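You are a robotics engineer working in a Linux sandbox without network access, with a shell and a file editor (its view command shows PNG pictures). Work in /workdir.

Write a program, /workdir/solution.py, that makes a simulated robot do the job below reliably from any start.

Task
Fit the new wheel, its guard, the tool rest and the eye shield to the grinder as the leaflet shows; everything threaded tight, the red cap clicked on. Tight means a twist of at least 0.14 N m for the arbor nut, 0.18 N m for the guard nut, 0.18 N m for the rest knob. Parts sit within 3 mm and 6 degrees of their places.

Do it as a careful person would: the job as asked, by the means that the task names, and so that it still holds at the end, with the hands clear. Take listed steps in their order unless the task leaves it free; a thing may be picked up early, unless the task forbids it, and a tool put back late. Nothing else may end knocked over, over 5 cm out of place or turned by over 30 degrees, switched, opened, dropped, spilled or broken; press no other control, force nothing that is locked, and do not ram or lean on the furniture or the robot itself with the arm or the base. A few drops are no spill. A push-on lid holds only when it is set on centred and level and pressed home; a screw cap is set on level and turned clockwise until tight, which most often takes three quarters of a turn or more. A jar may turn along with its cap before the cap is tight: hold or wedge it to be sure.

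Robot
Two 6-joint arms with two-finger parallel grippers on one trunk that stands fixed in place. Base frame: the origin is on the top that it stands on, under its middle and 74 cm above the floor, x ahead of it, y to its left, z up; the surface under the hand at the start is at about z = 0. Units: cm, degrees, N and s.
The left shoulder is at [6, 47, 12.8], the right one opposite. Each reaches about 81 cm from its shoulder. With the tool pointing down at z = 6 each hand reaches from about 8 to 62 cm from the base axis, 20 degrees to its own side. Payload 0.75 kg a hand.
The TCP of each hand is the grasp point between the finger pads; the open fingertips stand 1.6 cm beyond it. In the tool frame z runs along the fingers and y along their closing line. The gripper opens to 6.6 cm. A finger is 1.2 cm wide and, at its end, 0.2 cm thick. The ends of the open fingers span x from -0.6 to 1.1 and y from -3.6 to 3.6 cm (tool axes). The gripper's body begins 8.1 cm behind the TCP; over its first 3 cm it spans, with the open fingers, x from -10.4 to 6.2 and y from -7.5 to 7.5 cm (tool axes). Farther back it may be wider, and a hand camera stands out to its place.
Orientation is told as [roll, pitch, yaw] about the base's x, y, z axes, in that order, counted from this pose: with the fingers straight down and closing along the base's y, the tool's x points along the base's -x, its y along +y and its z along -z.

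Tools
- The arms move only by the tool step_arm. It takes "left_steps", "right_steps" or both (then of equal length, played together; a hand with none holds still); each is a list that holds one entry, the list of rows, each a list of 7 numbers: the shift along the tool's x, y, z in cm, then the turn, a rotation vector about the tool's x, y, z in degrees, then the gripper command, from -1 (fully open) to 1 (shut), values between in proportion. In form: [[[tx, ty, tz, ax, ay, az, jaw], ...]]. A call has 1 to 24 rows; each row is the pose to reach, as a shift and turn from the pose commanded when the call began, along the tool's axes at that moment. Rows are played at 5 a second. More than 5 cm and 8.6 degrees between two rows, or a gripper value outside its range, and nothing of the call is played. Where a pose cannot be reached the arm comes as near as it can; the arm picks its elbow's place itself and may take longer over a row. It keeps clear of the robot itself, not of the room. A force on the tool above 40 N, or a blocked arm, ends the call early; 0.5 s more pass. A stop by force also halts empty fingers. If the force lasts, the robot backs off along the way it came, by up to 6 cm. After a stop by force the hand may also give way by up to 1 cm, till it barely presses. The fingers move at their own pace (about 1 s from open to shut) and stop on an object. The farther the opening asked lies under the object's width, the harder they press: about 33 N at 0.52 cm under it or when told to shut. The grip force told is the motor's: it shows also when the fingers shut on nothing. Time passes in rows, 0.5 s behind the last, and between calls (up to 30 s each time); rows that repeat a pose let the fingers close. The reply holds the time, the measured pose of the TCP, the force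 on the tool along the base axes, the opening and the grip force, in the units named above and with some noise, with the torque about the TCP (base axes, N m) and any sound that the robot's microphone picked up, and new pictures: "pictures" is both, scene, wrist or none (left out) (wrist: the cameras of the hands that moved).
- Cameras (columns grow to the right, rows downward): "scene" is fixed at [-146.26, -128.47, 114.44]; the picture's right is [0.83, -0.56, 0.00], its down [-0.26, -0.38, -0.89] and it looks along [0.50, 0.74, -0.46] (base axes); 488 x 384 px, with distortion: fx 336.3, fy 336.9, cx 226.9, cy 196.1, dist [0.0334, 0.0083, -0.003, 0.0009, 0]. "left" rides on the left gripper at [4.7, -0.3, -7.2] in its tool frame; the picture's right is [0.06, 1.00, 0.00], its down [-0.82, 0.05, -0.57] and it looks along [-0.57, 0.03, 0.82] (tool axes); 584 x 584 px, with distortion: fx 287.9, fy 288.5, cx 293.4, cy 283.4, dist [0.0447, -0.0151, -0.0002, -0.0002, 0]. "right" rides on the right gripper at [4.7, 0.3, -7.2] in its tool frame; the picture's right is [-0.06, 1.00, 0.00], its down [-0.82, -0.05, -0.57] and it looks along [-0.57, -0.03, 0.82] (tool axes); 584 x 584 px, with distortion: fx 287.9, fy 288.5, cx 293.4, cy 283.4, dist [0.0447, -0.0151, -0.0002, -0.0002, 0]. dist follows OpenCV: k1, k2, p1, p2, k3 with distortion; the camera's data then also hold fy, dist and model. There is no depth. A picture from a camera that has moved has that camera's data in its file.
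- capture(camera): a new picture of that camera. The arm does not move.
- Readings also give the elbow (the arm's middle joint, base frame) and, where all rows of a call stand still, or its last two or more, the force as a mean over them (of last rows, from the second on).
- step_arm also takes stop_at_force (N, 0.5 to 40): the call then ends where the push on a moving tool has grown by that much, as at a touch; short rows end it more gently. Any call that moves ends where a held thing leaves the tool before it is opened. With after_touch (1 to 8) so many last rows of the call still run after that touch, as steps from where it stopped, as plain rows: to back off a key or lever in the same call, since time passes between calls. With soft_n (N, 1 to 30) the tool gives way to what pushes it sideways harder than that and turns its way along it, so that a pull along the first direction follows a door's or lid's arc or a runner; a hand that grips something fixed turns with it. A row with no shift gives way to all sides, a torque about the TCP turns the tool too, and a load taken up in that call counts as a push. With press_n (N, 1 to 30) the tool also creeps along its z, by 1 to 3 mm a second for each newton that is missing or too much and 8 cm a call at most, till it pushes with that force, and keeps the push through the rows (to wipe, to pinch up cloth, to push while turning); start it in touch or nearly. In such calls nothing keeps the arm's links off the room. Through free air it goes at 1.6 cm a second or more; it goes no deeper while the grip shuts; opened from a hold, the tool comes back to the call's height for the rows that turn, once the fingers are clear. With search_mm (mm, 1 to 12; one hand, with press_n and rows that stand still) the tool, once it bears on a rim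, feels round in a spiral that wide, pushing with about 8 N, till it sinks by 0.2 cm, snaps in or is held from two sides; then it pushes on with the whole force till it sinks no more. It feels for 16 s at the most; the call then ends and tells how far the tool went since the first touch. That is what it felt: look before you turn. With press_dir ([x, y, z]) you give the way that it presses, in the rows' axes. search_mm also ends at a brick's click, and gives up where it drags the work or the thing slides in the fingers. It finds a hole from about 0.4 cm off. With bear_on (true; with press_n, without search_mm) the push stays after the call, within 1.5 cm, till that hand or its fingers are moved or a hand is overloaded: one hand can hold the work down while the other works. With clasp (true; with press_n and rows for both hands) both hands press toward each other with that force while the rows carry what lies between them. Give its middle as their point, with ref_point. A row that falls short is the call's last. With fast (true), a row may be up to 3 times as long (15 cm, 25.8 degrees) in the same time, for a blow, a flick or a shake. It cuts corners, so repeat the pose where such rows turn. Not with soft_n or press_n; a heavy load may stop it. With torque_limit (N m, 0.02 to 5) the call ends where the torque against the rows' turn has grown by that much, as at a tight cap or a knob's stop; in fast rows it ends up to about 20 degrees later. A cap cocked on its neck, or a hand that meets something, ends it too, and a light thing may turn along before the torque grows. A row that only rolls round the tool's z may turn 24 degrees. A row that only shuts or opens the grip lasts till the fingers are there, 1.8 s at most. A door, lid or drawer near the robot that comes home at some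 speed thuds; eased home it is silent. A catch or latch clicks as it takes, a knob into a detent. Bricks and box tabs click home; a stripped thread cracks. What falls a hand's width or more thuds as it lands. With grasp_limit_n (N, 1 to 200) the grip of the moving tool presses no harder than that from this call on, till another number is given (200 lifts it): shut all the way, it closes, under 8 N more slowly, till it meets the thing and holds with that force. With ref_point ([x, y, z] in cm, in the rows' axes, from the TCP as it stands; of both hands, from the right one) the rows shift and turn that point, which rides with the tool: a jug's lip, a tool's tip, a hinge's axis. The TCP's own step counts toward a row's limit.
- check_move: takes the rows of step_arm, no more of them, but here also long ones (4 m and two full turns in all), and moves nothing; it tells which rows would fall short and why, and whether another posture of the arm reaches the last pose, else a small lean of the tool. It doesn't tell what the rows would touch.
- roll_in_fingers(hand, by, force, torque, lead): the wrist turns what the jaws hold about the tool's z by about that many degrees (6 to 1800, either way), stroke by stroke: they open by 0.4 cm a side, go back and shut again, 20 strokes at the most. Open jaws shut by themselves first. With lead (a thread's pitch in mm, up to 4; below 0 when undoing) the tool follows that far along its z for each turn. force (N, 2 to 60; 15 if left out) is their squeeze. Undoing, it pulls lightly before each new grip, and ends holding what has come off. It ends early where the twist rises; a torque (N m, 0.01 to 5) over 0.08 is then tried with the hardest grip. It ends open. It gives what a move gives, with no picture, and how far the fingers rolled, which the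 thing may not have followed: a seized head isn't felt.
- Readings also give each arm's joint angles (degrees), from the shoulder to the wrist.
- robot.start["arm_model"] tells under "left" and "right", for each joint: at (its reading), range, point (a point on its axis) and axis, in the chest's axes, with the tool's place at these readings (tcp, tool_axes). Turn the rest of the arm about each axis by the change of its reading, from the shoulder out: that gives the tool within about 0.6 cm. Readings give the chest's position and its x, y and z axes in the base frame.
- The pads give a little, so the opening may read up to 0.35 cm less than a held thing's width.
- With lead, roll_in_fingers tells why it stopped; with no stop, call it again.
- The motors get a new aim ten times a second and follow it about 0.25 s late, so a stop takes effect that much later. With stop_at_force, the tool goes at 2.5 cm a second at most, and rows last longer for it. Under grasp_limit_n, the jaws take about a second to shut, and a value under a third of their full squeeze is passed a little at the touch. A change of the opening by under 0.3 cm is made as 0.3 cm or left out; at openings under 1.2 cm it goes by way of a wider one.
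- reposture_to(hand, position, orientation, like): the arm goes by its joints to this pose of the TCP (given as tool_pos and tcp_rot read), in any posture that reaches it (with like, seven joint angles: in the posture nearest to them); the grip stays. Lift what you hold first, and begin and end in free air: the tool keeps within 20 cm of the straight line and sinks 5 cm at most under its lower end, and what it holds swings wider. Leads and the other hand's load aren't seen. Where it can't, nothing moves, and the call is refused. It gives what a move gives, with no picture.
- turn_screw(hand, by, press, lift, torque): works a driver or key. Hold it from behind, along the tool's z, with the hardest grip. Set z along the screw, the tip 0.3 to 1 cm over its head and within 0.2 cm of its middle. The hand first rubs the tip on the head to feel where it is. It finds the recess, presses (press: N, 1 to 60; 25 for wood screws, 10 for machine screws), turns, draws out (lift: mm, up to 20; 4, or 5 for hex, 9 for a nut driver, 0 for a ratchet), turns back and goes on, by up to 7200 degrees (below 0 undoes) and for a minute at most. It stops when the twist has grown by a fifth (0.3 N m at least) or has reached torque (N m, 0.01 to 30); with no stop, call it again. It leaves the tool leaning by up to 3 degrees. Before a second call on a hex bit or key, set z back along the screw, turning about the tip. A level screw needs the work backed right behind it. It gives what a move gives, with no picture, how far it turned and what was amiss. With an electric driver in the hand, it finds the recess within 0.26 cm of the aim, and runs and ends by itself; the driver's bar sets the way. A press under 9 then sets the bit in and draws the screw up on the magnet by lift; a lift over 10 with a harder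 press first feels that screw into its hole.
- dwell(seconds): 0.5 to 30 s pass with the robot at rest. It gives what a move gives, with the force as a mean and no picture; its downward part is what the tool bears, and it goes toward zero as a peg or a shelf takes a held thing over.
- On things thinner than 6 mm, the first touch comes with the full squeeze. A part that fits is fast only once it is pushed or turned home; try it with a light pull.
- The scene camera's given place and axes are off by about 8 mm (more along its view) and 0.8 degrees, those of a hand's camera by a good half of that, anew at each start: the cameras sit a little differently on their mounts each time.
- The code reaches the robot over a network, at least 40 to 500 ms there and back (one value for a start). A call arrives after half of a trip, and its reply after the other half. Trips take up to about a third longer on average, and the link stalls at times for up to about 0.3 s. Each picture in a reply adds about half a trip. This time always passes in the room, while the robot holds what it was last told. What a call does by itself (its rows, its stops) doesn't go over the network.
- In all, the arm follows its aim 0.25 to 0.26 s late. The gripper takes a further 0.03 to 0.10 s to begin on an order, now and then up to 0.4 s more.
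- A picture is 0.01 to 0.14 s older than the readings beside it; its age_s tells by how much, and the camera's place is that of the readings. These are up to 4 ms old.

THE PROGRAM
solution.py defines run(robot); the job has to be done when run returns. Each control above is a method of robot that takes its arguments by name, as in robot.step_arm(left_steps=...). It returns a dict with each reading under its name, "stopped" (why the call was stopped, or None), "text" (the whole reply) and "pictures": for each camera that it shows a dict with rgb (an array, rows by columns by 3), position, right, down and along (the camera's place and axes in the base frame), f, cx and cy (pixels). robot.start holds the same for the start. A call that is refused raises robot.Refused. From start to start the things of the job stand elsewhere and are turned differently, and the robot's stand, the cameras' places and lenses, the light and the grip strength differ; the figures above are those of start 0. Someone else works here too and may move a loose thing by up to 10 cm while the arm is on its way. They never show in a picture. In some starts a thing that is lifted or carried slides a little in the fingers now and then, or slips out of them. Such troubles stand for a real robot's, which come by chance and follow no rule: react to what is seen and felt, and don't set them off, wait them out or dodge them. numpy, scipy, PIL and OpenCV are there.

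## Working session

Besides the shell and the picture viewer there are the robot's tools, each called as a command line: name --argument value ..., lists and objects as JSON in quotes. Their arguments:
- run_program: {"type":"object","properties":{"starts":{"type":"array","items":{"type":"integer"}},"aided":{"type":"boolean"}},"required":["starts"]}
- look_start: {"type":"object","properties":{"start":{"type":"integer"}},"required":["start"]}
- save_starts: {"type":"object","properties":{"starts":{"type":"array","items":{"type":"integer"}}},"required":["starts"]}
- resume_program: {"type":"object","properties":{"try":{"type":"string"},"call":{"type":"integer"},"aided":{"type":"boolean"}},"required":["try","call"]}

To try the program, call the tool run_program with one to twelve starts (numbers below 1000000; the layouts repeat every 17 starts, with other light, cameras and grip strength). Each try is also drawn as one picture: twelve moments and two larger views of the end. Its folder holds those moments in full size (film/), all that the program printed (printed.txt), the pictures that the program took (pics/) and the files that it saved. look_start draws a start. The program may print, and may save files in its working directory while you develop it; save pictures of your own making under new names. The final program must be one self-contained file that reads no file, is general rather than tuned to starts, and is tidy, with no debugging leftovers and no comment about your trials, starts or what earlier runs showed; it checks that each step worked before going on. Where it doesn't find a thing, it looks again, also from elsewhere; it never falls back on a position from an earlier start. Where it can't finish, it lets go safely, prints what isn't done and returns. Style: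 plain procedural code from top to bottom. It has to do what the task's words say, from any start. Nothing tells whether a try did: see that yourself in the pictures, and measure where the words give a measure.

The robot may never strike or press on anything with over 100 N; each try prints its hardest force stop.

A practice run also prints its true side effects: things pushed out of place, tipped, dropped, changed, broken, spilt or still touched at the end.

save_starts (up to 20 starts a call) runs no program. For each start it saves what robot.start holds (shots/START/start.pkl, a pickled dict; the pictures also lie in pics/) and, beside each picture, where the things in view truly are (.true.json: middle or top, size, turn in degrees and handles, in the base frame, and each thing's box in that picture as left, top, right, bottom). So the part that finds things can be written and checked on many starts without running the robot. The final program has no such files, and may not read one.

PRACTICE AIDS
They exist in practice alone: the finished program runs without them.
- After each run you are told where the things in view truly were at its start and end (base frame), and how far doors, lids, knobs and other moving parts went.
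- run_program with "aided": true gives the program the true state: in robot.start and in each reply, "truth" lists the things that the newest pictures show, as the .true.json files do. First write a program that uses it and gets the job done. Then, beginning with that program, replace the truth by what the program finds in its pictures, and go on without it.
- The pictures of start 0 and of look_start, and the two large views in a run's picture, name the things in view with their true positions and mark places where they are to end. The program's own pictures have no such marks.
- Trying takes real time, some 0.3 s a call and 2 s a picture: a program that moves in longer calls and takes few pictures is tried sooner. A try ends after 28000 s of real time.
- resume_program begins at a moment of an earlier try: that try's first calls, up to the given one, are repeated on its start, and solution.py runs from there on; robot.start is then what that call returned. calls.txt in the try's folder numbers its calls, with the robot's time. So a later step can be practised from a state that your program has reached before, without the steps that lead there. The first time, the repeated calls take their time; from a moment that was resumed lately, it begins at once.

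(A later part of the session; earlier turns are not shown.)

```bash
cd /workdir && sed -n 620,1120p solution.py
```

```text
    return grid[np.argsort(np.abs(grid).sum(1), kind='stable')]


def sights_of(views, things, others=(), spacing=3.):
    return [(view, *visible_edges(view, things, others, spacing)) for view in views]


# ----------------------------------------------------------------------------- self-calibration

CALIBRATION_SPREAD = np.array([1., 1., 1., 3., 3., 3., .3, .3, .5, .5, .5, .5])
TABLE_STEP = .12


def table_texture(view):
    """The table's fine grain as seen from above, a mask of where that is valid, and the picture's corner."""
    eye = view['pose'][0]
    reach = min(1.3 * eye[2], 45.)
    low = np.floor((eye[:2] - reach) / TABLE_STEP) * TABLE_STEP
    grid = level_grid(low, eye[:2] + reach, TABLE_STEP, 0.)
    pixels = project(view, grid)
    grey = cv2.cvtColor(view['rgb'], cv2.COLOR_RGB2GRAY).astype(np.float32)
    bright = cv2.GaussianBlur(grey, (0, 0), 2) > .33 * np.percentile(grey, 75)
    valid = in_picture(view, pixels) & (np.linalg.norm(grid[..., :2] - eye[:2], axis=-1) < reach)
    valid &= sample(cv2.erode(bright.astype(np.uint8), np.ones((7, 7), np.uint8)), pixels, cv2.INTER_NEAREST) > 0
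    level = cv2.GaussianBlur(sample(np.log(grey + 6), pixels), (0, 0), .8)
    weight = valid.astype(np.float32)
    grain = (level - cv2.GaussianBlur(level * weight, (0, 0), 7) / (cv2.GaussianBlur(weight, (0, 0), 7) + 1e-4)) * weight
    return (128 + 120 * np.tanh(grain / .12)).astype(np.uint8), cv2.erode(valid.astype(np.uint8), np.ones((11, 11), np.uint8)), low


def table_rays(view, spots):
    """Rays, in the camera's frame, to spots on the table as the view's present pose places them."""
    local = (np.c_[spots, np.zeros(len(spots))] - view['pose'][0]) @ view['pose'][1]
    return local / local[:, 2:]


def coarse_matches(views):
    """Pairs of rays to the same table marks, found by descriptors while the poses are still degrees off."""
    sift, marks, matches = cv2.SIFT_create(), [], []
    for view in views:
        texture, valid, low = table_texture(view)
        corners = cv2.goodFeaturesToTrack(cv2.GaussianBlur(texture, (0, 0), 1.2), 700, .004, 7, mask=valid, blockSize=5)
        corners = np.zeros((0, 2)) if corners is None else corners[:, 0]
        _, codes = sift.compute(texture, [cv2.KeyPoint(float(x), float(y), 5., 0.) for x, y in corners])
        marks.append((corners * TABLE_STEP + low, codes))
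    for i, (spots_i, codes_i) in enumerate(marks):
        for j, (spots_j, codes_j) in enumerate(marks[:i]):
            if min(len(spots_i), len(spots_j)) < 20:
                continue
            unlike = (codes_i ** 2).sum(1)[:, None] + (codes_j ** 2).sum(1) - 2 * codes_i @ codes_j.T
            unlike[np.abs(spots_i[:, None] - spots_j).max(-1) > 12] = 1e7
            nearest, best = unlike.argmin(1), np.partition(unlike, 1, axis=1)
            clear = (best[:, 0] < .65 * best[:, 1]) & (best[:, 1] < 1e7)
            if clear.sum() < 10:
                continue
            a, b = spots_i[clear], spots_j[nearest[clear]]
            fit, agree = cv2.estimateAffine2D(a, b, ransacReprojThreshold=.5)
            if fit is not None and agree.sum() >= 10 and np.abs(fit[:, :2] - np.eye(2)).max() < .3:
                agree = np.flatnonzero(agree)[:60]
                matches.append((i, j, table_rays(views[i], a[agree]), table_rays(views[j], b[agree])))
    return matches


def fine_matches(views):
    """Pairs of rays to the same table marks, found by tracking once the poses are nearly right."""
    textures, matches = [table_texture(view) for view in views], []
    for i, (texture_i, valid_i, low_i) in enumerate(textures):
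        corners = cv2.goodFeaturesToTrack(cv2.GaussianBlur(texture_i, (0, 0), 1.2), 250, .004, 18, mask=valid_i, blockSize=7)
        for j, (texture_j, valid_j, low_j) in enumerate(textures[:i] if corners is not None else []):
            move = np.float32([[1, 0, round((low_j[0] - low_i[0]) / TABLE_STEP)], [0, 1, round((low_j[1] - low_i[1]) / TABLE_STEP)]])
            shared = cv2.warpAffine(valid_j, move, valid_i.shape[::-1])[corners[:, 0, 1].astype(int), corners[:, 0, 0].astype(int)] > 0
            if shared.sum() < 10:
                continue
            other = cv2.warpAffine(texture_j, move, valid_i.shape[::-1], borderValue=128)
            start = corners[shared]
            end, found, misfit = cv2.calcOpticalFlowPyrLK(texture_i, other, start, None, winSize=(21, 21), maxLevel=1)
            good = (found[:, 0] > 0) & (misfit[:, 0] < 16) & (np.abs(end - start).max((1, 2)) < 6)
            if good.sum() >= 8:
                matches.append((i, j, table_rays(views[i], start[good, 0] * TABLE_STEP + low_i),
                                table_rays(views[j], end[good, 0] * TABLE_STEP + low_i)))
    return matches


def solve_calibration(views, matches, scales, finger_terms=None):
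    """Sets both arms' errors so that matched rays meet on the table. Returns how far they miss (cm)."""
    def misses(errors):
        cameras = [true_camera(v['hand'], v['q'], errors[12 * HANDS.index(v['hand']):][:12]) for v in views]
        return np.vstack([(hit_level(cameras[i], a, 0.) - hit_level(cameras[j], b, 0.))[:, :2] for i, j, a, b in matches])

    errors = np.concatenate([calibration[hand] for hand in HANDS])
    prior = np.diag(1 / np.tile(CALIBRATION_SPREAD, 2) ** 2)
    for scale in scales:
        miss = misses(errors)
        slope = np.stack([(misses(errors + 1e-3 * unit) - miss).ravel() / 1e-3 for unit in np.eye(24)], 1)
        weight = np.repeat(1 / (1 + (miss ** 2).sum(1) / scale ** 2) ** 2, 2) / .15 ** 2
        normal, pull = slope.T @ (slope * weight[:, None]) + prior, slope.T @ (weight * miss.ravel()) + prior @ errors
        for hand, (mount, sureness) in (finger_terms or {}).items():
            part = slice(12 * HANDS.index(hand) + 6, 12 * HANDS.index(hand) + 12)
            normal[part, part] += sureness
            pull[part] += sureness @ (errors[part] - mount)
        errors = errors - np.linalg.solve(normal, pull)
    for hand in HANDS:
        calibration[hand] = errors[12 * HANDS.index(hand):][:12]
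    for view in views:
        pose_view(view)
    return np.linalg.norm(misses(errors), axis=1)


def finger_outline(opening):
    """Points and tangents, in the tool frame, of the fingers' edges that stand out against the table."""
    corners = FINGER_CORNERS[:6] + (0, opening / 2, 0)
    lines = [(a, b, 8) for a, b in zip(corners[:, 2] - (0, .02, 0), corners[1:, 2] - (0, .02, 0))]
    lines[0] = (corners[0, 2] - (0, .07, 0),) + lines[0][1:]
    if opening > 3:
        lines += [(corners[0, 0], corners[5, 0], 30), (corners[0, 0] + (.2, 0, 0), corners[0, 1] - (.2, 0, 0), 6)]
    points = np.vstack([np.linspace(a, b, 2 * count + 1)[1::2] for a, b, count in lines])
    tangents = np.vstack([np.tile((b - a) / norm(b - a), (count, 1)) for a, b, count in lines])
    return np.vstack([points, points * (1, -1, 1)]), np.vstack([tangents, tangents * (1, -1, 1)])


def mount_from_fingers(hand, views):
    """The camera's errors on its mount as the outline of the fingers tells them, and how sure that is."""
    nominal, mount = camera_mount(hand, np.zeros(12)), camera_mount(hand, calibration[hand])

    def errors(fingers):
        position, axes = compose(invert(fingers), mount)
        return np.r_[position - nominal[0], vec_of(nominal[1].T @ axes)]

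    sights = [(dict(view, pose=mount), *finger_outline(view['opening'])) for view in views if view['hand'] == hand]
    fingers, _, covariance = refine(sights, upright(0, 0), [.15, .15, .15, .5, .5, .5], (12, 7, 4, 2.5, 1.5))
    slope = np.stack([(errors(moved(fingers, 1e-3 * unit)) - errors(fingers)) / 1e-3 for unit in np.eye(6)], 1)
    return errors(fingers), np.linalg.inv(slope @ (covariance + np.diag([.012, .012, .012, .04, .04, .04]) ** 2) @ slope.T)


def calibrate(views):
    """Finds the arms' and cameras' errors from the survey. Returns whether the result is sound."""
    matches = coarse_matches(views)
    if len(matches) < 10:
        return False
    solve_calibration(views, matches, (10., 3., 1., .5, .3))
    fingers = {hand: mount_from_fingers(hand, views) for hand in HANDS}
    matches = fine_matches(views)
    return len(matches) >= 10 and np.median(solve_calibration(views, matches, (.3, .2, .15, .15), fingers)) < .2


# ----------------------------------------------------------------------------- finding things

# Tones are red-blue and green-purple balances, counted from the table's: the two middles, then their spreads.
TONES = {'grey': (-.3, -.035, .14, .05), 'pale blue': (-.6, 0., .1, .045), 'blue': (-1., -.1, .3, .09), 'yellow': (.65, .27, .35, .11),
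         'orange': (.75, -.22, .3, .07), 'red': (.5, -.38, .25, .09), 'pink': (.15, -.22, .3, .1), 'wood': (.28, .03, .09, .04),
         'deep yellow': (1.35, .56, .35, .13), 'deep red': (.95, -.5, .3, .09), 'paper': (-.15, -.02, .12, .05)}
# For each kind: its tones, how often its outline repeats in a turn (0: round), and the height at which it shows best.
LOOKS = {'grinder': (('grey',), 1, 12.5), 'leaflet': (('paper',), 1, .5), 'wheel': (('grey', 'red'), 0, 1.5),
         'hood': (('pale blue',), 1, 4.7), 'guard back': (('pale blue',), 1, .25), 'peg board': (('wood',), 2, 1.),
         'tool rest': (('orange',), 1, .5), 'eye shield': (('blue',), 1, 4.), 'cap': (('red', 'deep red'), 0, 1.),
         'bush': (('yellow', 'deep yellow'), 0, 1.35), 'guard nut': (('yellow',), 0, 1.4), 'bearing': (('grey', 'pink'), 0, 1.),
         'flange': (('grey',), 0, .6), 'spark guard': (('grey',), 1, .7), 'knob': (('grey',), 4, 2.2),
         'arbor nut': (('grey',), 0, 1.), 'collar': (('grey',), 0, .9), 'sleeve': (('grey',), 0, 4.45), 'block': (('wood',), 0, 2.9)}
STANDS = {'wheel': (3., 0.), 'sleeve': (0., 1.2)}
WIDE = ('wheel', 'hood', 'guard back')
FOUND, LEVEL = .5, 8.
BENCH_LOW, BENCH_HIGH, MAP_STEP = np.array([-6., -84.]), np.array([76., 62.]), .2
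table_tone, finger_masks = {}, {}


def balance(colours):
    level = np.log(colours.astype(np.float32) + 6)
    return np.stack([level[..., 0] - level[..., 2], level[..., 1] - (level[..., 0] + level[..., 2]) / 2], -1)


def likeness(view, colours, tones):
    """How much colours have one of the tones, and not the table's, from 0 to 1."""
    off = balance(colours) - table_tone[view['hand']]
    apart = np.min([(((off - np.float32(TONES[tone][:2])) / np.float32(TONES[tone][2:])) ** 2).sum(-1) for tone in tones], 0)
    return np.exp(-.25 * apart ** 2) * (1 - np.exp(-.25 * ((off / np.float32([.1, .05])) ** 2).sum(-1) ** 2))


def clear_pixels(view, things=()):
    """Mask of the pixels that show neither the hand's fingers nor any of the things."""
    rows, columns = view['rgb'].shape[:2]
    key = view['hand'], round(view['opening'], 1)
    if key not in finger_masks:
        rays = local_rays(view, level_grid((1.5, 1.5), (columns, rows), 4, 0.)[..., :2])
        free = ~behind_fingers(view, view['pose'][0] + 30 * rays @ view['pose'][1].T, .2)
        finger_masks[key] = free.reshape(-1, len(np.arange(1.5, columns, 4))).astype(np.uint8)
    mask = cv2.resize(finger_masks[key], (columns, rows), interpolation=cv2.INTER_NEAREST)
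    for shape, (origin, axes) in things:
        for solid in shape['solids']:
            bottom, top = np.split(project(view, origin + corners_of(solid) @ axes.T), 2)
            if min(bottom.min(), top.min()) > -900:
                for polygon in [bottom, top, *np.stack([bottom, top, np.roll(top, 1, 0), np.roll(bottom, 1, 0)], 1)]:
                    cv2.fillPoly(mask, [np.round(polygon).astype(np.int32)], 0)
    return cv2.erode(mask, np.ones((3, 3), np.uint8))


def learn_table_tone(views):
    for hand in HANDS:
        colours = []
        for view in (view for view in views if view['hand'] == hand):
            pixels = project(view, level_grid((8., -55.), (52., 60.), 1., 0.))
            colours.append(sample(view['rgb'], pixels)[sample(clear_pixels(view), pixels, cv2.INTER_NEAREST) > 0])
        tones = balance(np.vstack(colours))
        counts, edges = np.histogram(tones[:, 0], np.arange(-.5, 1.5, .02))
        commonest = edges[np.convolve(counts, np.ones(5), 'same').argmax()]
        table_tone[hand] = np.median(tones[np.abs(tones[:, 0] - commonest) < .08], 0)


def tone_map(views, masks, tones, height, low, high):
    """For each cell of a level plane, how much it has the tones in the views that see it, and the weight of those views."""
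    grid = level_grid(low, high, MAP_STEP, height)
    total, weight = np.zeros(grid.shape[:2], np.float32), np.zeros(grid.shape[:2], np.float32)
    for view, mask in zip(views, masks):
        eye = view['pose'][0]
        first, last = [np.clip((eye[:2] + reach - low) / MAP_STEP, 0, grid.shape[1::-1]).astype(int) for reach in (-46, 46)]
        window = slice(first[1], last[1]), slice(first[0], last[0])
        if grid[window].size and eye[2] > height + 3:
            coarse = level_grid(*(low + MAP_STEP * (np.array([first, last + 3]) + 1.5)), 4 * MAP_STEP, height)
            pixels = cv2.resize(project(view, coarse).astype(np.float32), None, fx=4, fy=4)[:last[1] - first[1], :last[0] - first[0]]
            seen = sample(mask, pixels, cv2.INTER_NEAREST) > 0
            near = (900 / ((grid[window][seen] - np.float32(eye)) ** 2).sum(-1)) ** 1.5
            total[window][seen] += near * likeness(view, sample(view['rgb'], pixels)[seen], tones)
            weight[window][seen] += near
    return total, weight


def footprint(kind, rest):
    """A height at which a part shows well when it rests in a pose, and the outlines (each with its holes) that it has there."""
    solids, height = SHAPES[kind]['solids'], LOOKS[kind][2]
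    if lean_of(rest) < LEVEL:
        return rest[0][2] + height, [solid['loops'] for solid in solids if solid['low'][2] <= height <= solid['high'][2]]
    corners = [rest[0] + corners_of(solid) @ rest[1].T for solid in solids[:1 if kind == 'eye shield' else None]]
    return np.vstack(corners)[:, 2].mean() + .3, [[points[ConvexHull(points[:, :2]).vertices, :2]] for points in corners]


def stencils_of(outlines, yaw, size):
    """What the outlines fill, and a band around them, as square stencils for the maps."""
    stencils = np.zeros((2, 8 * size + 4, 8 * size + 4), np.uint8)
    for loops in outlines:
        loops = [np.round(turned(loop, yaw) / MAP_STEP * 4 + 4 * size + 1.5).astype(np.int32) for loop in loops]
        cv2.fillPoly(stencils[0], loops, 255)
        cv2.fillPoly(stencils[1], loops[:1], 255)
    inside, whole = [cv2.resize(stencil, (2 * size + 1, 2 * size + 1), interpolation=cv2.INTER_AREA).astype(np.float32) for stencil in stencils]
    around = cv2.dilate(whole, cv2.getStructuringElement(cv2.MORPH_ELLIPSE, (9, 9))) - whole
    return inside / inside.sum(), around / around.sum()


def is_aslant(pose):
    return LEVEL < lean_of(pose) < 180. - LEVEL


def proposals(views, masks, kind, rest, low, high, count):
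    """Poses in which the tone map looks like the kind, resting in some way; the likeliest first."""
    (tones, repeats, _), (height, outlines) = LOOKS[kind], footprint(kind, rest)
< truncated lines 254-276 >
...       if shown.any():
            shown[shown] = ~behind_fingers(view, points[shown]) & ~hidden_by(others, points[shown], view['pose'][0])
        worth.append(shown.mean() ** 2 / norm(origin - view['pose'][0]) if shown.mean() > .25 else 0.)
    return [views[i] for i in np.argsort(worth)[::-1][:count] if worth[i] > 0]


def starting_turns(kind, pose):
    """The pose; for the knob, whose turn a rough look doesn't tell, three turns of it."""
    return [(pose[0], pose[1] @ rot_z(angle)) for angle in ((0., -30., 30.) if kind == 'knob' else (0.,))]


def fit_standing(views, kind, pose, others, reach=.5):
    """Fits a thing that has only shifted and turned on the table since it was at pose. Returns its pose and how well its edges agree."""
    shape, turns, fits = SHAPES[kind], LOOKS[kind][1] > 0 or is_aslant(pose), []
    radius = np.abs(shape['edges'][:, :3 if is_aslant(pose) else 2]).max()
    steps = step_grid((reach, .1), (reach, .1), None, None, None, (6. + 20. / radius, 6. / radius) if turns else None)
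    for start in starting_turns(kind, pose):
        fit = search(sights_of(views, [(shape, start)], others, 4.), start, steps)
        fits.append(refine(sights_of(views, [(shape, fit)], others), fit, [.3, .3, 0, 0, 0, 5. * turns], (2.5, 1.5))[:2])
    fit, agreement = max(fits, key=lambda entry: entry[1])
    if kind == 'knob':
        fit = fit[0], fit[1] @ rot_z(-90. * round(yaw_of(compose(invert(pose), fit)) / 90))
    return fit, agreement


def find_leaflet(views, masks, others):
    """The pose of the leaflet's leaning board, or None."""
    found = [(.3, None)]
    for foot in proposals(views, masks, 'leaflet', upright(0., 0.), BENCH_LOW, BENCH_HIGH, 40):
        if foot[0][0] > 25 and abs(yaw_of(foot)) < 50 and len(found) < 8:
            pose = compose(foot, LEAFLET_LEAN)
            near = best_views(views, (LEAFLET, pose), others, 6)
            for steps, blur in ((step_grid((2.5, .5), (4., .5), None, None, None, (7., 1.4)), 3.), (step_grid((.6, .15), (.6, .15), None, None, None, (1.6, .4)), 1.)):
                pose = search(sights_of(near, [(LEAFLET, pose)], others, 12.), pose, steps, blur)
            found.append(refine(sights_of(near, [(LEAFLET, pose)], others, 8.), pose, [.5, .5, .2, 0, .3, 2.])[1::-1])
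    return max(found, key=lambda entry: entry[0])[1]


def tone_share(views, kind, pose, others):
    """How much of what lies just within the thing's outline has its tone."""
    shape, shares = SHAPES[kind], []
    for view in views:
        points, _ = visible_edges(view, [(shape, pose)], others, 5.)
        if len(points) > 3:
            middle = pose[0] + pose[1] @ np.r_[0., 0., (shape['low'][2] + shape['high'][2]) / 2]
            inward = middle - points
            pixels = project(view, points + inward * np.minimum(.25 / np.linalg.norm(inward, axis=1), .5)[:, None])
            shares.append(likeness(view, sample(view['rgb'], pixels[None])[0], LOOKS[kind][0]))
    return float(np.concatenate(shares).mean()) if shares else 0.


def overlap(kind, pose, others, depth=.5):
    shape = SHAPES[kind]
    return distance_to(others, pose[0] + shape['edges'][::7, :3] @ pose[1].T).min() < -depth or any(
        norm((pose[0] - origin)[:2]) < 1. and abs(pose[0][2] - origin[2]) < 2. for _, (origin, _) in others)


def doubt(views, kind, pose, others):
    return min(1., tone_share(views, kind, pose, others) / .3)


def candidates(views, masks, kind, others, low, high, count):
    """Fits of the kind, standing upright, at its likeliest places: (score, kind, pose)."""
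    found = []
    for stand in STANDS.get(kind, (0.,)):
        for pose in proposals(views, masks, kind, upright(0., 0., stand), low, high, 22 if kind == 'eye shield' else count):
            near = best_views(views, (SHAPES[kind], pose), others, 4)
            if near:
                pose, agreement = fit_standing(near, kind, pose, others)
                found.append((agreement * doubt(near, kind, pose, others) * (1 - .15 * (len(near) < min(2, len(views)))), kind, pose))
    return found


def find_parts(views, wanted, others):
    """Looks for the wanted kinds (one entry a piece) among the other things. Returns the parts that it found."""
    parts, others = [], list(others)
    for group in (WIDE, tuple(LOOKS)[5:]):
        masks = [clear_pixels(view, others) for view in views]
        found = [entry for kind in group if kind in wanted for entry in candidates(views, masks, kind, others, BENCH_LOW, BENCH_HIGH, wanted.count(kind) + 7)]
        for score, kind, pose in sorted(found, key=lambda entry: -entry[0]):
            if score > FOUND and sum(part['kind'] == kind for part in parts) < wanted.count(kind) and not overlap(kind, pose, others):
                parts.append({'kind': kind, 'pose': pose})
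                others.append((SHAPES[kind], pose))
                if kind == 'wheel' and pose[0][2] > 1:
                    parts.append({'kind': 'block', 'pose': upright(*pose[0][:2])})
                    others.append((SHAPES['block'], parts[-1]['pose']))
    return parts


# ----------------------------------------------------------------------------- finding a part that has fallen

REVERSIBLE = ('bearing', 'collar', 'flange', 'bush', 'wheel', 'sleeve')


def rests_of(kind):
    """The poses in which a part can lie on the table, its centre of weight over the origin."""
    shape, repeats = SHAPES[kind], LOOKS[kind][1]
    centre, faces, rests, downs = weight_centre(shape), ConvexHull(corners_of(*shape['solids'])).equations, [], []
    heights = -(faces[:, :3] @ centre + faces[:, 3])
    for index in np.argsort(heights)[:(heights < heights.min() + 2.5).sum()]:
        down, height = faces[index, :3], heights[index]
        same = any(abs(down[2] - before[2]) < .1 if repeats != 1 else down @ before > .96 for before in downs)
        if (faces[:, :3] @ (centre + height * down) + faces[:, 3]).max() < (.05 if kind == 'knob' else .003) and not same and not (kind in REVERSIBLE and down[2] > .9):
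            downs.append(down)
            axes = rot_y(math.degrees(math.acos(np.clip(-down[2], -1, 1)))) @ rot_z(-heading(down))
            rests.append((height * UP - axes @ centre, axes))
    return rests


def ways_about(kind, pose, shift, rise, lean, turn):
    """The steps by which a part that lies somewhere may be off, turning about its centre of weight."""
    lever = -pose[1] @ weight_centre(SHAPES[kind])
    return np.vstack([np.diag([shift, shift, rise, 0., 0., 0.])[:3], [np.r_[np.radians(np.cross(axis, lever)), axis] for axis in np.diag([lean, lean, turn])]])


def fit_lying(views, kind, pose, others, sizes):
    """Fits a part that may lean otherwise than at pose, in rounds of the given sizes (1: by some ten degrees)."""
    shape, turn = SHAPES[kind], 8. * (LOOKS[kind][1] > 0 or is_aslant(pose))
    for size in sizes:
        ways = ways_about(kind, pose, .6 * size, (1. if kind in WIDE else .2) * size, 10. * size, turn)
        pose = home_in(sights_of(views, [(shape, pose)], others, 5. if kind in WIDE else 2.5), pose, ways)
    return refine(sights_of(views, [(shape, pose)], others, 2.), pose, ways, (2.5, 1.5))[0]


def fit_finely(views, kind, pose, others):
    """Fits a part once more, allowing each camera to stand a little off its place. Returns its score and pose."""
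    shape, views, free = SHAPES[kind], [dict(view) for view in views], 1. * (lean_of(pose) > 0)
    ways = ways_about(kind, pose, .1, .1 * free, 3. * free, 4. * (LOOKS[kind][1] > 0 or is_aslant(pose)))
    for reach in (.3, .1):
        for view in views:
            sights, across = sights_of([view], [(shape, pose)], others, 2.), np.linalg.svd([pose[0] - view['pose'][0]])[2][1:]
            steps = np.c_[step_grid((reach, .05), (reach, .05))[:, :2] @ across, np.zeros((round(40 * reach + 1) ** 2, 3))]
            view['pose'] = shifted(view['pose'], pose[0] - search(sights, pose, steps)[0])
        pose, agreement, _ = refine(sights_of(views, [(shape, pose)], others, 2.), pose, ways, (2., 1.5))
    corners = pose[0] + corners_of(*shape['solids']) @ pose[1].T
    afloat = min(corners[:, 2].min(), distance_to(others, corners).min()) * (kind not in WIDE)
    amiss = max(0., -.3 - corners[:, 2].min(), .3 * (-.35 - afloat), .4 * (afloat - .3) * max(free, .35))
    return agreement * doubt(views, kind, pose, others) - amiss - .02 * free, pose


def roughly_best(views, kind, poses, others, steps, count):
    """The poses that fit best, each after the best of some steps."""
    rough = []
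    for pose in poses:
        scores = edge_scores(sights_of(views, [(SHAPES[kind], pose)], others, 4.), pose, steps, 1.5)
        rough.append((scores.max(), moved(pose, steps[scores.argmax()])))
    return [pose for _, pose in sorted(rough, key=lambda entry: -entry[0])[:count]]


def find_fallen(views, kind, others, low, high, expected):
    """Fits of a part that may lie on the table in any way, the best first: (score, pose). Leaning as in the expected pose is taken as likeliest."""
    masks, found = [clear_pixels(view, others) for view in views], []
    fits = [pose for _, _, pose in sorted(candidates(views, masks, kind, others, low, high, 8), key=lambda entry: -entry[0])[:4]]
    for rest in rests_of(kind) + [upright(0., 0., 1.5)] * (kind in WIDE):
        aslant = is_aslant(rest)
        steps = step_grid((1., .2), (1., .2), None, None, None, (7., 7.) if LOOKS[kind][1] or aslant else None)
        poses = [start for pose in proposals(views, masks, kind, rest, low, high, 60 if aslant else 8) for start in starting_turns(kind, pose)[:1 if aslant else 3]]
        for start in roughly_best(views, kind, poses, others, steps, 6 if aslant else 3):
            near = best_views(views, (SHAPES[kind], start), others, 4)
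            if len(near) > 1:
                pose = fit_lying(near, kind, start, others, (1., .6, .25) if kind in WIDE else (.5,))
                fits += [pose] * int(lean_of(pose) > (0. if kind in WIDE else LEVEL))
    for rank, pose in enumerate(fits):
        near = best_views(views, (SHAPES[kind], pose), others, 4)
        if near and not overlap(kind, pose, others, 1.) and all(norm(pose_error(pose, before) / (.2, .2, .2, 4., 4., 4.)) > 1 for before in fits[:rank]):
            score, pose = fit_finely(near, kind, pose, others)
            found.append((score * (1 - .15 * (len(near) < min(2, len(views)))) + .04 * (pose[1][:, 2] @ expected[1][:, 2] > .7), pose))
    return sorted(found, key=lambda entry: -entry[0])


def perch_score(views, known, kind, pose, others, likely=False):
    """How well those edges of a part agree that don't run along the known ones (a tree of pixels for each view), if it can lie so.

    Unless the pose is a likely one, enough of them have to show in two views.
    """
    thing, sights = (SHAPES[kind], pose), []
    for (view, points, tangents), tree in zip(sights_of(views, [thing], others, 2.), known):
        new = tree.query(project(view, points))[0] > 2.
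        sights.append((view, points[new], tangents[new]))
    counts = sorted(len(sight[1]) for sight in sights)
    shown = sum(counts) / (1 + sum(len(sight[1]) for sight in sights_of(views, [thing], [], 2.)))
    gap = distance_to(others, pose[0] + SHAPES[kind]['edges'][::3, :3] @ pose[1].T).min()
    agreement = refine(sights, pose, np.full(6, .01), (1.5,))[1] * min(1., max(likely, min(shown / .5, counts[-2:][0] / 25)))
    return agreement * doubt(views, kind, pose, others) - .4 * max(0., abs(gap) - .3) - .002 * min(lean_of(pose), 20.)


def find_perched(views, kind, others, seat, tip):
    """Fits of a part that may lie anywhere on top of the grinder, or hang on its pin between the tip and its seat; the best first."""
    heights, repeats, perches = np.arange(17.7, 12.4, -.1), LOOKS[kind][1], []
    for spot in np.r_[scene['grinder'][0][:2], 0.] + level_grid((-10., -10.), (10.1, 10.1), 2., 0.).reshape(-1, 3):
        solid = distance_to(assembly(), spot + (heights[:, None] - .05) * UP) < 0
        perches += [spot + heights[solid.argmax()] * UP] * int(solid.any())
    hanging = [start for height in np.arange(seat[0][2], tip + .3, .5) for start in starting_turns(kind, at_height(seat, height))]
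    starts = roughly_best(views, kind, hanging, others, step_grid((.2, .1), (.2, .1), (.2, .2)), 3)
    for rest in rests_of(kind):
        yaws = np.arange(0., 360., 20.) if is_aslant(rest) else np.arange(0., 360. / repeats, 15.) if repeats else (0.,)
        steps = step_grid((1., .2), (1., .2), (.6, .3), None, None, (6., 6.) if len(yaws) > 1 else None)
        starts += roughly_best(views, kind, [compose(upright(*perch, yaw), rest) for perch in perches for yaw in yaws], [], steps, 8)
    known = [KDTree(project(view, points)) for view, points, _ in sights_of(views, assembly(), [], 2.)]
    fits = [fit_lying(views, kind, start, others, sizes) for start in starts for sizes in ((.2,), (1., .4))]
    found = [(perch_score(views, known, kind, pose, others) + .05 * (norm((pose[0] - seat[0])[:2]) < .4 and lean_of(pose) < 20.), pose) for pose in fits]
    seated = refine(sights_of(views, [(SHAPES[kind], seat)], others, 1.5), seat, [.03, .03, .08, .3, .3, 0.], (2., 1.5))[0]
    return sorted(found + [(perch_score(views, known, kind, seated, others, True) - .04, seated)], key=lambda entry: -entry[0])


def right_way_up(views, kind, pose, others):
    """The pose, with an arbor nut that lies flat turned as it is: if its underside is up, the boss there shows as a dark ring round the hole."""
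    if kind != 'arbor nut' or is_aslant(pose):
        return pose
    flat, dips = upright(*(pose[0] + .6 * (pose[1][:, 2] - UP))), []
    for view in best_views(views, (SHAPES[kind], flat), others, 3):
        top = fit_standing([view], kind, flat, others, .4)[0][0] + 1.1 * UP
        side = heading(view['pose'][0] - top)
        spokes = np.array([rot_z(side + angle)[:, 0] for angle in np.arange(-70., 71., 7.)])
        shades = sample(view['rgb'], project(view, top + np.arange(.7, 1.4, .05)[:, None, None] * spokes)).mean((1, 2)) + 1.
        dips.append(1 - (shades / np.minimum(np.maximum.accumulate(shades), np.maximum.accumulate(shades[::-1])[::-1])).min())
    return (flat[0] + 1.2 * UP, rot_x(180.)) if dips and np.median(dips) > .09 else flat


# ----------------------------------------------------------------------------- what stands where, and room to move

scene = {'grinder': None, 'fixed': list(ROBOT), 'loose': [], 'fitted': [], 'lost': [], 'heard': [], 'knocked': {}}
# For each arm: the motors' angles, the pose commanded and how the joints trail it, the opening read and asked,
# and the part held with its pose in the tool frame and the grasp meant.
arms = {hand: {'q': None, 'command': None, 'unsure': True, 'slack': np.zeros(6), 'droop': np.zeros(6), 'touching': False,
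               'trim': np.zeros(6), 'watching': False, 'opening': OPEN, 'asked': OPEN, 'part': None, 'hold': None, 'grasp': None} for hand in HANDS}
```

```bash
cd /workdir && sed -n 1120,1560p solution.py
```

```text
               'trim': np.zeros(6), 'watching': False, 'opening': OPEN, 'asked': OPEN, 'part': None, 'hold': None, 'grasp': None} for hand in HANDS}

# The rail, the hand's camera, the housing across from it and the wrist, as x, y and z ranges in the tool frame.
HAND_BOXES = ((-2.2, 2.2, -7.5, 7.5, -10.8, -8.1), (2., 6.2, -1.5, 1.5, -10.5, -6.7), (-11.2, -2., -2.3, 2.3, -15., -9.8), (-3.2, 3.2, -3.8, 3.8, -23., -10.8))
# Points of the hand, and how far the robot keeps each of them from the axis of the arm's foot.
HAND_SIDES, FOOT_DISTANCES = np.array([(0., 3.8, -1.2), (0., -3.8, -1.2), (0., 5.7, -10.8), (0., -5.7, -10.8)]), (12.7, 12.7, 16.2, 16.2)
FOREARM_SHAPE = model(prism(circle(3.6)[::4], -3., 33., seen=False))


def finger_points():
    """Points on one finger, each with the room that it needs."""
    points = []
    for z in (1.56, 1.25, .9, .5, 0., -.6, -1.2, -1.8, -2.6, -3.4, -4.3, -5.3, -6.5):
        far, near, inner, outer = [np.interp(-z, -FINGER[:, 0], FINGER[:, k]) for k in range(1, 5)]
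        step = .45 if z > -.1 else .8 if z > -2 else 1.2
        xs, ys = np.linspace(far, near, math.ceil((near - far) / step) + 1), np.linspace(inner, outer, math.ceil((outer - inner - .05) / step) + 1)
        points += [(x, y, z, .05 * (1.56 - z)) for x in xs for y in ys if x in (far, near) or y in (inner, outer)]
    return np.array(points)


def box_balls():
    balls = []
    for box in HAND_BOXES:
        axes = [np.linspace(low + 1.2, high - 1.2, math.ceil((high - low - 2.4) / 2.3) + 1) for low, high in np.reshape(box, (3, 2))]
        balls += [(x, y, z, 2.2) for x in axes[0] for y in axes[1] for z in axes[2]]
    return np.array(balls)


FINGER_POINTS, BOX_BALLS = finger_points(), box_balls()


def hand_balls(opening, every=1):
    finger = FINGER_POINTS[::every] + (0., opening / 2, 0., 0.)
    return np.vstack([finger, finger * (1, -1, 1, 1), BOX_BALLS])


def part_balls(kind, hold, count=150):
    points = SHAPES[kind]['edges'][:, :3]
    points = points[::max(1, len(points) // count)]
    return np.c_[hold[0] + points @ hold[1].T, np.zeros(len(points))]


def hand_shape(opening):
    """A hand as a model in its tool frame."""
    solids = [prism(rectangle(*box[:4]), *box[4:], seen=False) for box in HAND_BOXES]
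    for tipward, back in zip(FINGER, FINGER[1:]):
        for side in (-1, 1):
            solids.append(prism(rectangle(back[1], back[2], side * (opening / 2 + tipward[3]), side * (opening / 2 + back[4])), back[0], tipward[0], seen=False))
    return model(*solids)


def limb(start, end):
    way = (end - start) / norm(end - start)
    across = np.cross(way, (.6, .8, .01))
    across /= norm(across)
    return FOREARM_SHAPE, (start, np.c_[across, np.cross(way, across), way])


def arm_things(hand, q=None):
    """An arm with what it holds, as it stands or at the true joint angles q."""
    arm = arms[hand]
    elbow, wrist, tool = arm_points(hand, joints(hand) if q is None else q)
    found = [(hand_shape(arm['opening']), tool), limb(elbow, wrist), limb(SHOULDER[hand], elbow)]
    return found + ([(SHAPES[arm['part']['kind']], compose(tool, arm['hold']))] if arm['part'] else [])


def other(hand):
    return HANDS[hand == 'left']


def assembly():
    return [(GRINDER, scene['grinder'])] + [(SHAPES[part['kind']], part['pose']) for part in scene['fitted']]


def things(*without):
    """All that stands on the bench, but for the given parts."""
    parts = [part for part in scene['loose'] + scene['fitted'] if all(part is not left_out for left_out in without)]
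    return scene['fixed'] + [(SHAPES[part['kind']], part['pose']) for part in parts]


def forget(part):
    scene['loose'] = [loose for loose in scene['loose'] if loose is not part]


def clearance(balls, poses, obstacles):
    """For each pose of the tool, the least room between its balls and the obstacles or the table."""
    origins, axes = np.array([pose[0] for pose in poses], np.float32), np.array([pose[1] for pose in poses], np.float32)
    points = origins[:, None] + np.float32(balls[:, :3]) @ axes.transpose(0, 2, 1)
    over_table = points[..., 2] + 1.5 * (balls[:, 3] < .1)
    return (np.minimum(distance_to(obstacles, points), over_table) - balls[:, 3]).min(1)


def strain(hand, pose, least_bend=33.):
    """How awkward a pose is for the arm; infinite where it is out of reach."""
    q = inverse(hand, pose)
    if q is None or q[2] < least_bend or q[4] < 10. or abs(q[0]) > 125 or abs(q[3]) > 110:
        return math.inf
    if (np.abs(q - calibration[hand][:6] - (JOINT_MAX + JOINT_MIN) / 2) > (JOINT_MAX - JOINT_MIN) / 2 - 8).any():
        return math.inf
    sides = (pose[0] - SHOULDER[hand] * (1, 1, .5) + HAND_SIDES @ pose[1].T).tolist()
    from_foot = min(math.hypot(x, y, max(0., z)) - distance for (x, y, z), distance in zip(sides, FOOT_DISTANCES))
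    excess = (62. - q[2]) / 22, (25. - q[4]) / 12, (abs(q[3]) - 45) / 45, (q[2] - 150) / 15, (abs(q[5]) - 145) / 15, (2.2 - from_foot) / .7
    return sum(max(0., value) ** 2 for value in excess)


def crowding(room):
    return np.where(room > .02, (np.maximum(.9 - room, 0) / .45) ** 2, math.inf)


def forearm_room(hand, postures, obstacles):
    return distance_to(obstacles, np.array([np.linspace(*arm_points(hand, q)[:2], 8) for q in postures])).min(1)


def room_along(hand, path, obstacles):
    """The tool's places along joint angles, and at each the room of the hand with its load and of the forearm's axis."""
    arm = arms[hand]
    postures = np.vstack([np.linspace(start, end, math.ceil(np.abs((end - start) * (1., 1., .8, .4, .4, .25)).max() / 1.5) + 2) for start, end in zip(path, path[1:])])
    poses, balls = [forward(hand, q) for q in postures], hand_balls(max(arm['opening'], arm['asked'] * (arm['part'] is None)), 3)
    if arm['part']:
        balls = np.vstack([balls, part_balls(arm['part']['kind'], arm['hold'])])
    return np.array([pose[0] for pose in poses]), np.c_[clearance(balls, poses, obstacles), forearm_room(hand, postures, obstacles)]


def raised(hand, q, height):
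    """The hand with its turn kept, lifted to a height and drawn in as far as that needs."""
    position, axes = forward(hand, q)
    inward = (SHOULDER[hand] - position) * (1, 1, 0)
    for share in (0., .06, .12, .2, .3):
        pose = np.r_[(position + share * inward)[:2], max(height, position[2])], axes
        if strain(hand, pose) < math.inf:
            return inverse(hand, pose)
    return q


def detour(hand, start, end, is_clear):
    """Grows random paths from both postures till two of them meet. Returns the whole path, or None."""
    chance, trees = np.random.default_rng(0), ([[start]], [[end]])
    for attempt in range(400):
        growing, facing = trees[attempt % 2], trees[1 - attempt % 2]
        aim = start + (end - start) * chance.random() + chance.normal(size=6) * (18., 25., 25., 8., 25., 30.)
        path = min(growing, key=lambda path: norm(path[-1] - aim))
        q = path[-1] + (aim - path[-1]) * min(1., chance.uniform(8., 40.) / norm(aim - path[-1]))
        if strain(hand, forward(hand, q)) < math.inf and abs(q[5]) < 165 and q[4] > 10 and is_clear([path[-1], q]):
            growing.append(path + [q])
            rest = min(facing, key=lambda path: norm(path[-1] - q))
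            if is_clear([q, rest[-1]]):
                return (path + [q] + rest[::-1])[::1 - 2 * (attempt % 2)]
    return None


def route(hand, start, end, obstacles):
    """Joint angles to pass through between two postures, or None. Near them the arm may be as close to things as it is there."""
    ends = [[values[0] for values in room_along(hand, [q, q], obstacles)] for q in (start, end)]

    def is_clear(path, room=.7):
        tips, found = room_along(hand, path, obstacles)
        near_ends = np.min([there - .15 + .25 * np.linalg.norm(tips - tip, axis=1)[:, None] for tip, there in ends], 0)
        return bool((found >= np.minimum((room, 3.9), near_ends)).all())

    routes = [[start, end]]
    for height in (14., 22., 24., 27., 30., 36.):
        first, last = raised(hand, start, height), raised(hand, end, height)
        routes += [[start, last, end], [start, first, end], [start, first, last, end]]
    tucked = [np.array([q[0], -25., 100., 0., 85., q[5]]) for q in (start, end)]
    for height in (0., 24., 30.):
        routes.append([start, raised(hand, start, height), *tucked, raised(hand, end, height), end])
    for room in (1.7, .9):
        for path in routes:
            if is_clear(path, room):
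                return path
    return detour(hand, start, end, is_clear)


# ----------------------------------------------------------------------------- moving the arms

MOST_DROOP = np.array([.2, .8, .8, .5, .6, .3])


def trailing(hand, q):
    """How the soft joints trail their command: by so much under the arm's weight, and by up to so much either way through friction."""
    elbow, wrist, tool = arm_points(hand, q)
    upper, fore, outer = np.diff([SHOULDER[hand], elbow, wrist, tool[0]], axis=0) @ rot_z(q[0])[:, 0]
    return (np.array([0., .65 - .03 * upper - .051 * fore - .018 * outer, -.33, 0., -.007 * outer, 0.]),
            np.array([.13, .38 + .0157 * (upper + fore + outer), .47, .1, .2, .11]))


def resting_command(hand):
    return forward(hand, arms[hand]['q'] + trailing(hand, arms[hand]['q'])[0])


def note(reply):
    scene['heard'] += re.findall('snap|click', str(reply.get('heard')))
    for hand in HANDS:
        if hand + '_joint angles' in reply:
            arms[hand].update(q=read_joints(reply, hand), opening=float(reply[hand + '_gripper_width']), angles=list(reply[hand + '_joint angles']),
                              force=np.array(reply[hand + '_wrist_force']), torque=np.array(reply[hand + '_ft_torque']))
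    return reply


def joints(hand):
    return arms[hand]['q'] + calibration[hand][:6] + arms[hand]['trim']


def tool_pose(hand):
    return forward(hand, joints(hand))


def held_pose(hand):
    return compose(tool_pose(hand), arms[hand]['hold'])


def play(robot, commands, still=0, **options):
    """Sends each hand's commanded poses as rows, in as many calls as that takes."""
    length = max(len(poses) for poses in commands.values()) + still
    for first in range(0, length, 24):
        steps = {}
        for hand, poses in commands.items():
            poses, (origin, axes) = (poses + poses[-1:] * length)[:length][first:first + 24], arms[hand]['command']
            jaw = min(1., max(-1., 1 - 2 * arms[hand]['asked'] / OPEN))
            steps[hand + '_steps'] = [[[*map(float, (pose[0] - origin) @ axes), *map(float, vec_of(axes.T @ pose[1])), jaw] for pose in poses]]
            arms[hand]['command'] = poses[-1]
        last = first + 24 >= length
        reply = note(robot.step_arm(**steps, **{key: value for key, value in options.items() if last or key != 'pictures'}))
        if 'out of reach' in reply['text']:
            for hand in commands:
                arms[hand]['unsure'] = True
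        if reply['stopped']:
            for hand in commands:
                arms[hand].update(command=resting_command(hand), unsure=True, slack=np.zeros(6))
            break
    for hand, arm in arms.items():
        if arm['part'] and (arm['opening'] < arm['grasp']['width'] - .7 or hand in commands and 'left the tool' in (reply['stopped'] or '')):
            lose_part(hand)
    return reply


def lose_part(hand):
    kind, arms[hand]['part'] = arms[hand]['part']['kind'], None
    for block in [part for part in scene['loose'] if part['kind'] == 'block' and kind == 'wheel']:
        forget(block)
        scene['knocked'].setdefault('block', block['pose'])
        scene['lost'].append(('block', block['pose']))
    scene['lost'].append((kind, held_pose(hand)))


def commands_for(hand, path, touching=False):
    """Commanded poses that take the soft joints along a path of true joint angles.

    Where the last move ended short in free air, that is put down to weight and made up for; not so after
    a move that may have touched something, or the tool would press ever harder on it.
    """
    arm, q = arms[hand], arms[hand]['q']
    sag, friction = trailing(hand, q)
    lag = inverse(hand, arm['command']) - q - sag
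    if not arm['touching']:
        beyond = lag - arm['droop'] - np.where(np.abs(arm['slack']) > .9 * friction, arm['slack'], np.clip(lag - arm['droop'], -friction, friction))
        arm['droop'] = np.clip(arm['droop'] + .45 * beyond, -MOST_DROOP, MOST_DROOP)
    slack, commands = np.clip(lag - arm['droop'], -friction, friction), [arm['command']]
    for goal in np.array(path) - calibration[hand][:6] - arm['trim']:
        sag, friction = trailing(hand, goal)
        slack, q = np.clip(slack + 2.5 * (goal - q), -friction, friction), goal
        pose = forward(hand, q + sag + slack + arm['droop'])
        step = pose_error(pose, commands[-1])
        count = math.ceil(max(norm(step[:3]) / 4.7, norm(step[3:]) / 8.4, 1e-6))
        commands += [moved(pose, -step * (count - 1 - i) / count) for i in range(count)]
    arm.update(slack=slack, touching=touching)
    return commands[1:]


def paced(hand, corners):
    """Joint angles, one a row, through the corners of a route; slow at its two ends."""
    dense = np.vstack([corners[0]] + [np.linspace(a, b, math.ceil(np.abs(b - a).max() / 2) + 2)[1:] for a, b in zip(corners, corners[1:])])
    steps = np.array([pose_error(forward(hand, b), forward(hand, a)) for a, b in zip(dense, dense[1:])])
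    run = np.r_[0, np.cumsum(np.maximum(np.linalg.norm(steps[:, :3], axis=1) / 3.8, np.linalg.norm(steps[:, 3:], axis=1) / 7.8) + 1e-6)]
    count = math.ceil(run[-1] + 2.2)
    pace = np.minimum(1., np.minimum(np.arange(count) + 1.2, count - np.arange(count) - .5) / 2.5)
    return [np.array([np.interp(at, run, column) for column in dense.T]) for at in np.cumsum(pace) / pace.sum() * run[-1]]


def settle_command(robot, hand):
    """Makes the command known exactly again; only in free air."""
    pose = resting_command(hand)
    angles = Rotation.from_matrix(pose[1] @ TOOL_DOWN.T).as_euler('xyz', degrees=True)
    try:
        note(robot.reposture_to(hand=hand, position=pose[0].tolist(), orientation=angles.tolist(), like=arms[hand]['angles']))
        arms[hand].update(command=pose, unsure=False, slack=np.zeros(6), droop=np.zeros(6))
    except robot.Refused:
        arms[hand]['command'] = arms[hand]['command'] or pose


def travel(robot, hand, pose, **options):
    """Takes the tool to a pose by a clear route. Returns the reply, or None where it did not get there."""
    if arms[hand]['unsure']:
        settle_command(robot, hand)
    goal, arms[hand]['watching'] = inverse(hand, pose), False
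    corners = None if goal is None else route(hand, joints(hand), goal, things() + arm_things(other(hand)))
    reply = corners and play(robot, {hand: commands_for(hand, paced(hand, corners))}, **options)
    return reply if reply and not reply['stopped'] and norm(tool_pose(hand)[0] - pose[0]) < 3. else None


def line_of(hand, poses, speed):
    """Joint angles, one a row, that take the tool through poses in straight lines at so many cm a row."""
    path, start = [], tool_pose(hand)
    for pose in poses:
        step = pose_error(pose, start)
        count = math.ceil(max(norm(step[:3]) / speed, norm(step[3:]) / 6., 1e-6))
        path += [inverse(hand, moved(start, step * (i + 1) / count)) for i in range(count)]
        start = pose
    return [q for q in path if q is not None] or [joints(hand)]


def glide(robot, hand, poses, speed, touching=False, **options):
    return play(robot, {hand: commands_for(hand, line_of(hand, poses, speed), touching)}, **options)


def with_jaws(hand, opening, commands=()):
    """Commands that begin with a row in which only the fingers move."""
    arms[hand]['asked'] = opening
    return {hand: [arms[hand]['command'], *commands]}


def look(robot, hand, reply=None):
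    """The hand's view, from the reply where that holds one, else from a new picture."""
    pictures = reply['pictures'] if reply and hand in (reply.get('pictures') or {}) else robot.capture(camera=hand)['pictures']
    return make_view(hand, arms[hand]['q'], arms[hand]['opening'], pictures[hand])


# ----------------------------------------------------------------------------- the job and how its parts are held

SHAFT = (0., 0.)
# In the leaflet's order: the kind, where it goes in the grinder's frame, its height there, and the heights at which it meets something on the way.
STEPS = [('bearing', SHAFT, 11.9, (SHAFT_TIP, 13.8)), ('guard back', SHAFT, PLATE, (STUD_TIP,)), ('collar', SHAFT, 13., (SHAFT_TIP, 13.8)),
         ('flange', SHAFT, 14., (SHAFT_TIP,)), ('bush', SHAFT, 14.8, (SHAFT_TIP,)), ('wheel', SHAFT, 14.8, (SHAFT_TIP, 16.4)),
         ('flange', SHAFT, 16.4, (SHAFT_TIP,)), ('arbor nut', SHAFT, 17.2, (SHAFT_TIP,)), *[('sleeve', stud, 12.9, (STUD_TIP,)) for stud in STUDS],
         ('hood', SHAFT, 12.9, (STUD_TIP, 13.9)), *[('guard nut', stud, 17.7, (STUD_TIP,)) for stud in STUDS],
         ('tool rest', REST_SCREW, PLATE, (14.1, 13.5)), ('knob', REST_SCREW, 13.3, (14.1,)), ('spark guard', POST, PLATE, (POST_TIP, 18.2)),
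         ('eye shield', POST, 13.4, (POST_TIP, 18.2)), ('cap', POST, 18.2, (POST_TIP,))]
# Parts that go over more than one pin, with their holes; threaded parts, with their pitch and the twist asked for (N m).
HOLES = {'guard back': STUDS, 'hood': STUDS, 'tool rest': [(0., 0.), (0., 2.4)]}
THREADS = {'arbor nut': (.18, .14), 'guard nut': (.1, .18), 'knob': (.1, .18)}
# A grip: its middle, the direction of the faces gripped (None: any), their distance, how low the fingers go on the upright part, and what speaks against it.
GRIPS = {'bearing': [((0., 0., .55), None, 3.5, .3, 0.)], 'guard back': [((0., 0., 1.), None, 4.75, .42, 0.)], 'collar': [((0., 0., .5), None, 2.5, .4, 0.)],
         'flange': [((0., 0., .33), None, 4.4, .05, 0.)], 'bush': [((0., 0., .75), None, 2.5, .45, 0.)], 'wheel': [((0., 3.7, 1.5), 0., 5.1, .85, 0.)],
         'arbor nut': [((0., 0., .6), None, 3., .25, 0.)], 'sleeve': [((0., 0., 3.2), None, 1.3, 2.8, 0.)], 'hood': [((0., 0., 5.5), None, 4.4, 4.95, 0.)],
         'guard nut': [((0., 0., 1.1), None, 2.58, .38, 0.)], 'tool rest': [((.7, 3.985, 3.7), 0., .47, 3.4, 0.)],
         'knob': [((0., 0., 1.85), 45., 2.75, 1.2, 0.), ((0., 0., 1.85), None, 2.75, 1.2, 2.)], 'spark guard': [((1.75, -1.75, 3.), -45., .28, 2.5, 0.)],
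         'eye shield': [((.15, 0., 3.5), 0., 1.7, 3.3, 0.), ((0., .15, 3.5), 90., 1.7, 3.3, 0.), ((-2.1, -1.76, 3.5), 40., .3, 3., 1.5)],
         'cap': [((0., 0., .7), None, 1.7, .3, 0.)], 'block': [((0., 0., 2.3), None, 4.4, 1.8, 0.)]}
TILTS, FINE_TILTS = (0., 10., 20., 30., 40., 50., -10., -20., -30.), np.arange(-40., 51., 5.)
TURN_STEP, BACK_OFF, EASE, THREAD_GAP = 12., 6., .25, .55
grasp_lists, failed_picks = {}, []


def seat_of(step):
    return compose(scene['grinder'], upright(*step[1], step[2]))


def stands_of(kind, pose):
    """The turns of a part about its own axis in which it looks the same."""
    repeats = LOOKS[kind][1]
    return [(pose[0], pose[1] @ rot_z(turn)) for turn in np.arange(0., 360., 360. / repeats if repeats else TURN_STEP)]


def grasp_pose(middle, lowest, azimuth, tilt):
    """The tool's pose in the part's frame. Leaning fingers grip nearer to their lower corner."""
    axes, toward_corner = tool_axes(azimuth, tilt), .28 * np.clip(tilt / 25, -1, 1)
    height = lowest + (.52 - abs(toward_corner)) * abs(math.sin(math.radians(tilt)))
    return np.array([*middle[:2], height]) - axes @ (FINGERTIP + (toward_corner, 0., 0.)), axes


def spares_part(kind, pose, width):
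    """Whether the open hand, at a pose in the part's frame, stays clear of the part."""
    balls = hand_balls(min(OPEN, width + 1.))
    balls[:, 3] *= balls[:, 2] < 0
    return clearance(balls, [shifted(pose, 40 * UP)], [(SHAPES[kind], upright(0., 0., 40.))])[0] > -.03


def tilt_cost(kind, tilt):
    """What speaks against leaning fingers; one that leans in the wheel's hole wedges itself out of it."""
    return (max(0., abs(tilt) - 10) / (5. if kind == 'wheel' else 22.)) ** 2 + .5 * (tilt < 0)


def grasps_of(kind, cramped=False):
    """The ways to hold an upright part; for a cramped place more of them, with less room to spare."""
    if (kind, cramped) not in grasp_lists:
        grasps, repeats = grasp_lists.setdefault((kind, cramped), []), LOOKS[kind][1]
        for middle, direction, width, lowest, drawback in GRIPS[kind]:
            any_side = np.arange(0., 360. / repeats, TURN_STEP) if repeats else np.arange(0., TURN_STEP, 4. if cramped else TURN_STEP)
            for azimuth in any_side if direction is None else (direction, direction + 180.):
                for tilt in FINE_TILTS if cramped or kind == 'wheel' else TILTS:
                    pose = grasp_pose(middle, lowest, azimuth, tilt)
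                    if spares_part(kind, pose, width):
                        grasps.append({'pose': pose, 'width': width, 'tilt': tilt, 'cost': tilt_cost(kind, tilt) + drawback, 'leeway': .3 * cramped})
    return grasp_lists[kind, cramped]


def backed(pose, by):
    return shifted(pose, -by * pose[1][:, 2])


def pick_path(tool):
    return [tool, tool, backed(tool, 1.), backed(tool, 2.5), backed(tool, BACK_OFF)]


def lift_path(hand, kind, grasp, tool, obstacles):
    """The way up for the tool with a part: straight if there is room and reach, else back along the fingers, else None."""
    hold = invert(grasp['pose'])
    lifted = shifted(tool, (2.2 if kind == 'sleeve' and compose(tool, hold)[0][2] > .9 else .8) * UP)
    for way, balls in ((UP, hand_balls(grasp['width'], 3)), (-tool[1][:, 2], np.zeros((0, 4)))):
        path = [lifted, shifted(lifted, 2. * way), shifted(lifted, (BACK_OFF - 1.) * way)]
        rooms = clearance(np.vstack([part_balls(kind, hold), balls]), [tool] + path[1:], obstacles)
        if rooms[1:].min() > min(.1, rooms[0] - .1) and strain(hand, path[-1], 30. if way is UP else 25.) < math.inf:
            return path
    return None


def place_path(tool, rise):
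    return [shifted(tool, height * UP) for height in (0., .7, .7 + rise / 3, 2 * rise / 3, rise)] + [backed(tool, 2.), backed(tool, BACK_OFF)]


def load_cost(hand, tool):
    """The shoulder can lower the heavy wheel anywhere, but not raise it once the upper arm leans far out."""
    lean = inverse(hand, tool)[1]
    return math.inf if lean > 50. else (max(0., lean - 39.) / 5) ** 2


def rated(hand, stands, grasps, path_of, gaps, obstacles, carried=None, heavy=False):
    """For each grasp the best of the part's poses: (cost, that pose, opening)."""
    best = [(math.inf, None, None)] * len(grasps)
    for width in {grasp['width'] for grasp in grasps}:
        options = []
        for index, grasp in enumerate(grasps):
            for stand in stands if grasp['width'] == width else ():
                path = path_of(compose(stand, grasp['pose']))
                cost = strain(hand, path[0])
                if cost < math.inf:
                    cost = max(cost, *(strain(hand, tool) for tool in path[3:])) + (load_cost(hand, path[0]) if heavy else 0.)
                failures = sum(side == hand and norm(pose_error(tool, path[0]) / (3., 3., 3., 25., 25., 25.)) < 1 for side, tool in failed_picks)
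                if cost < math.inf and failures < 3:
                    options.append((index, stand, path, cost + 4 * failures))
        for gap in gaps if options else ():
```

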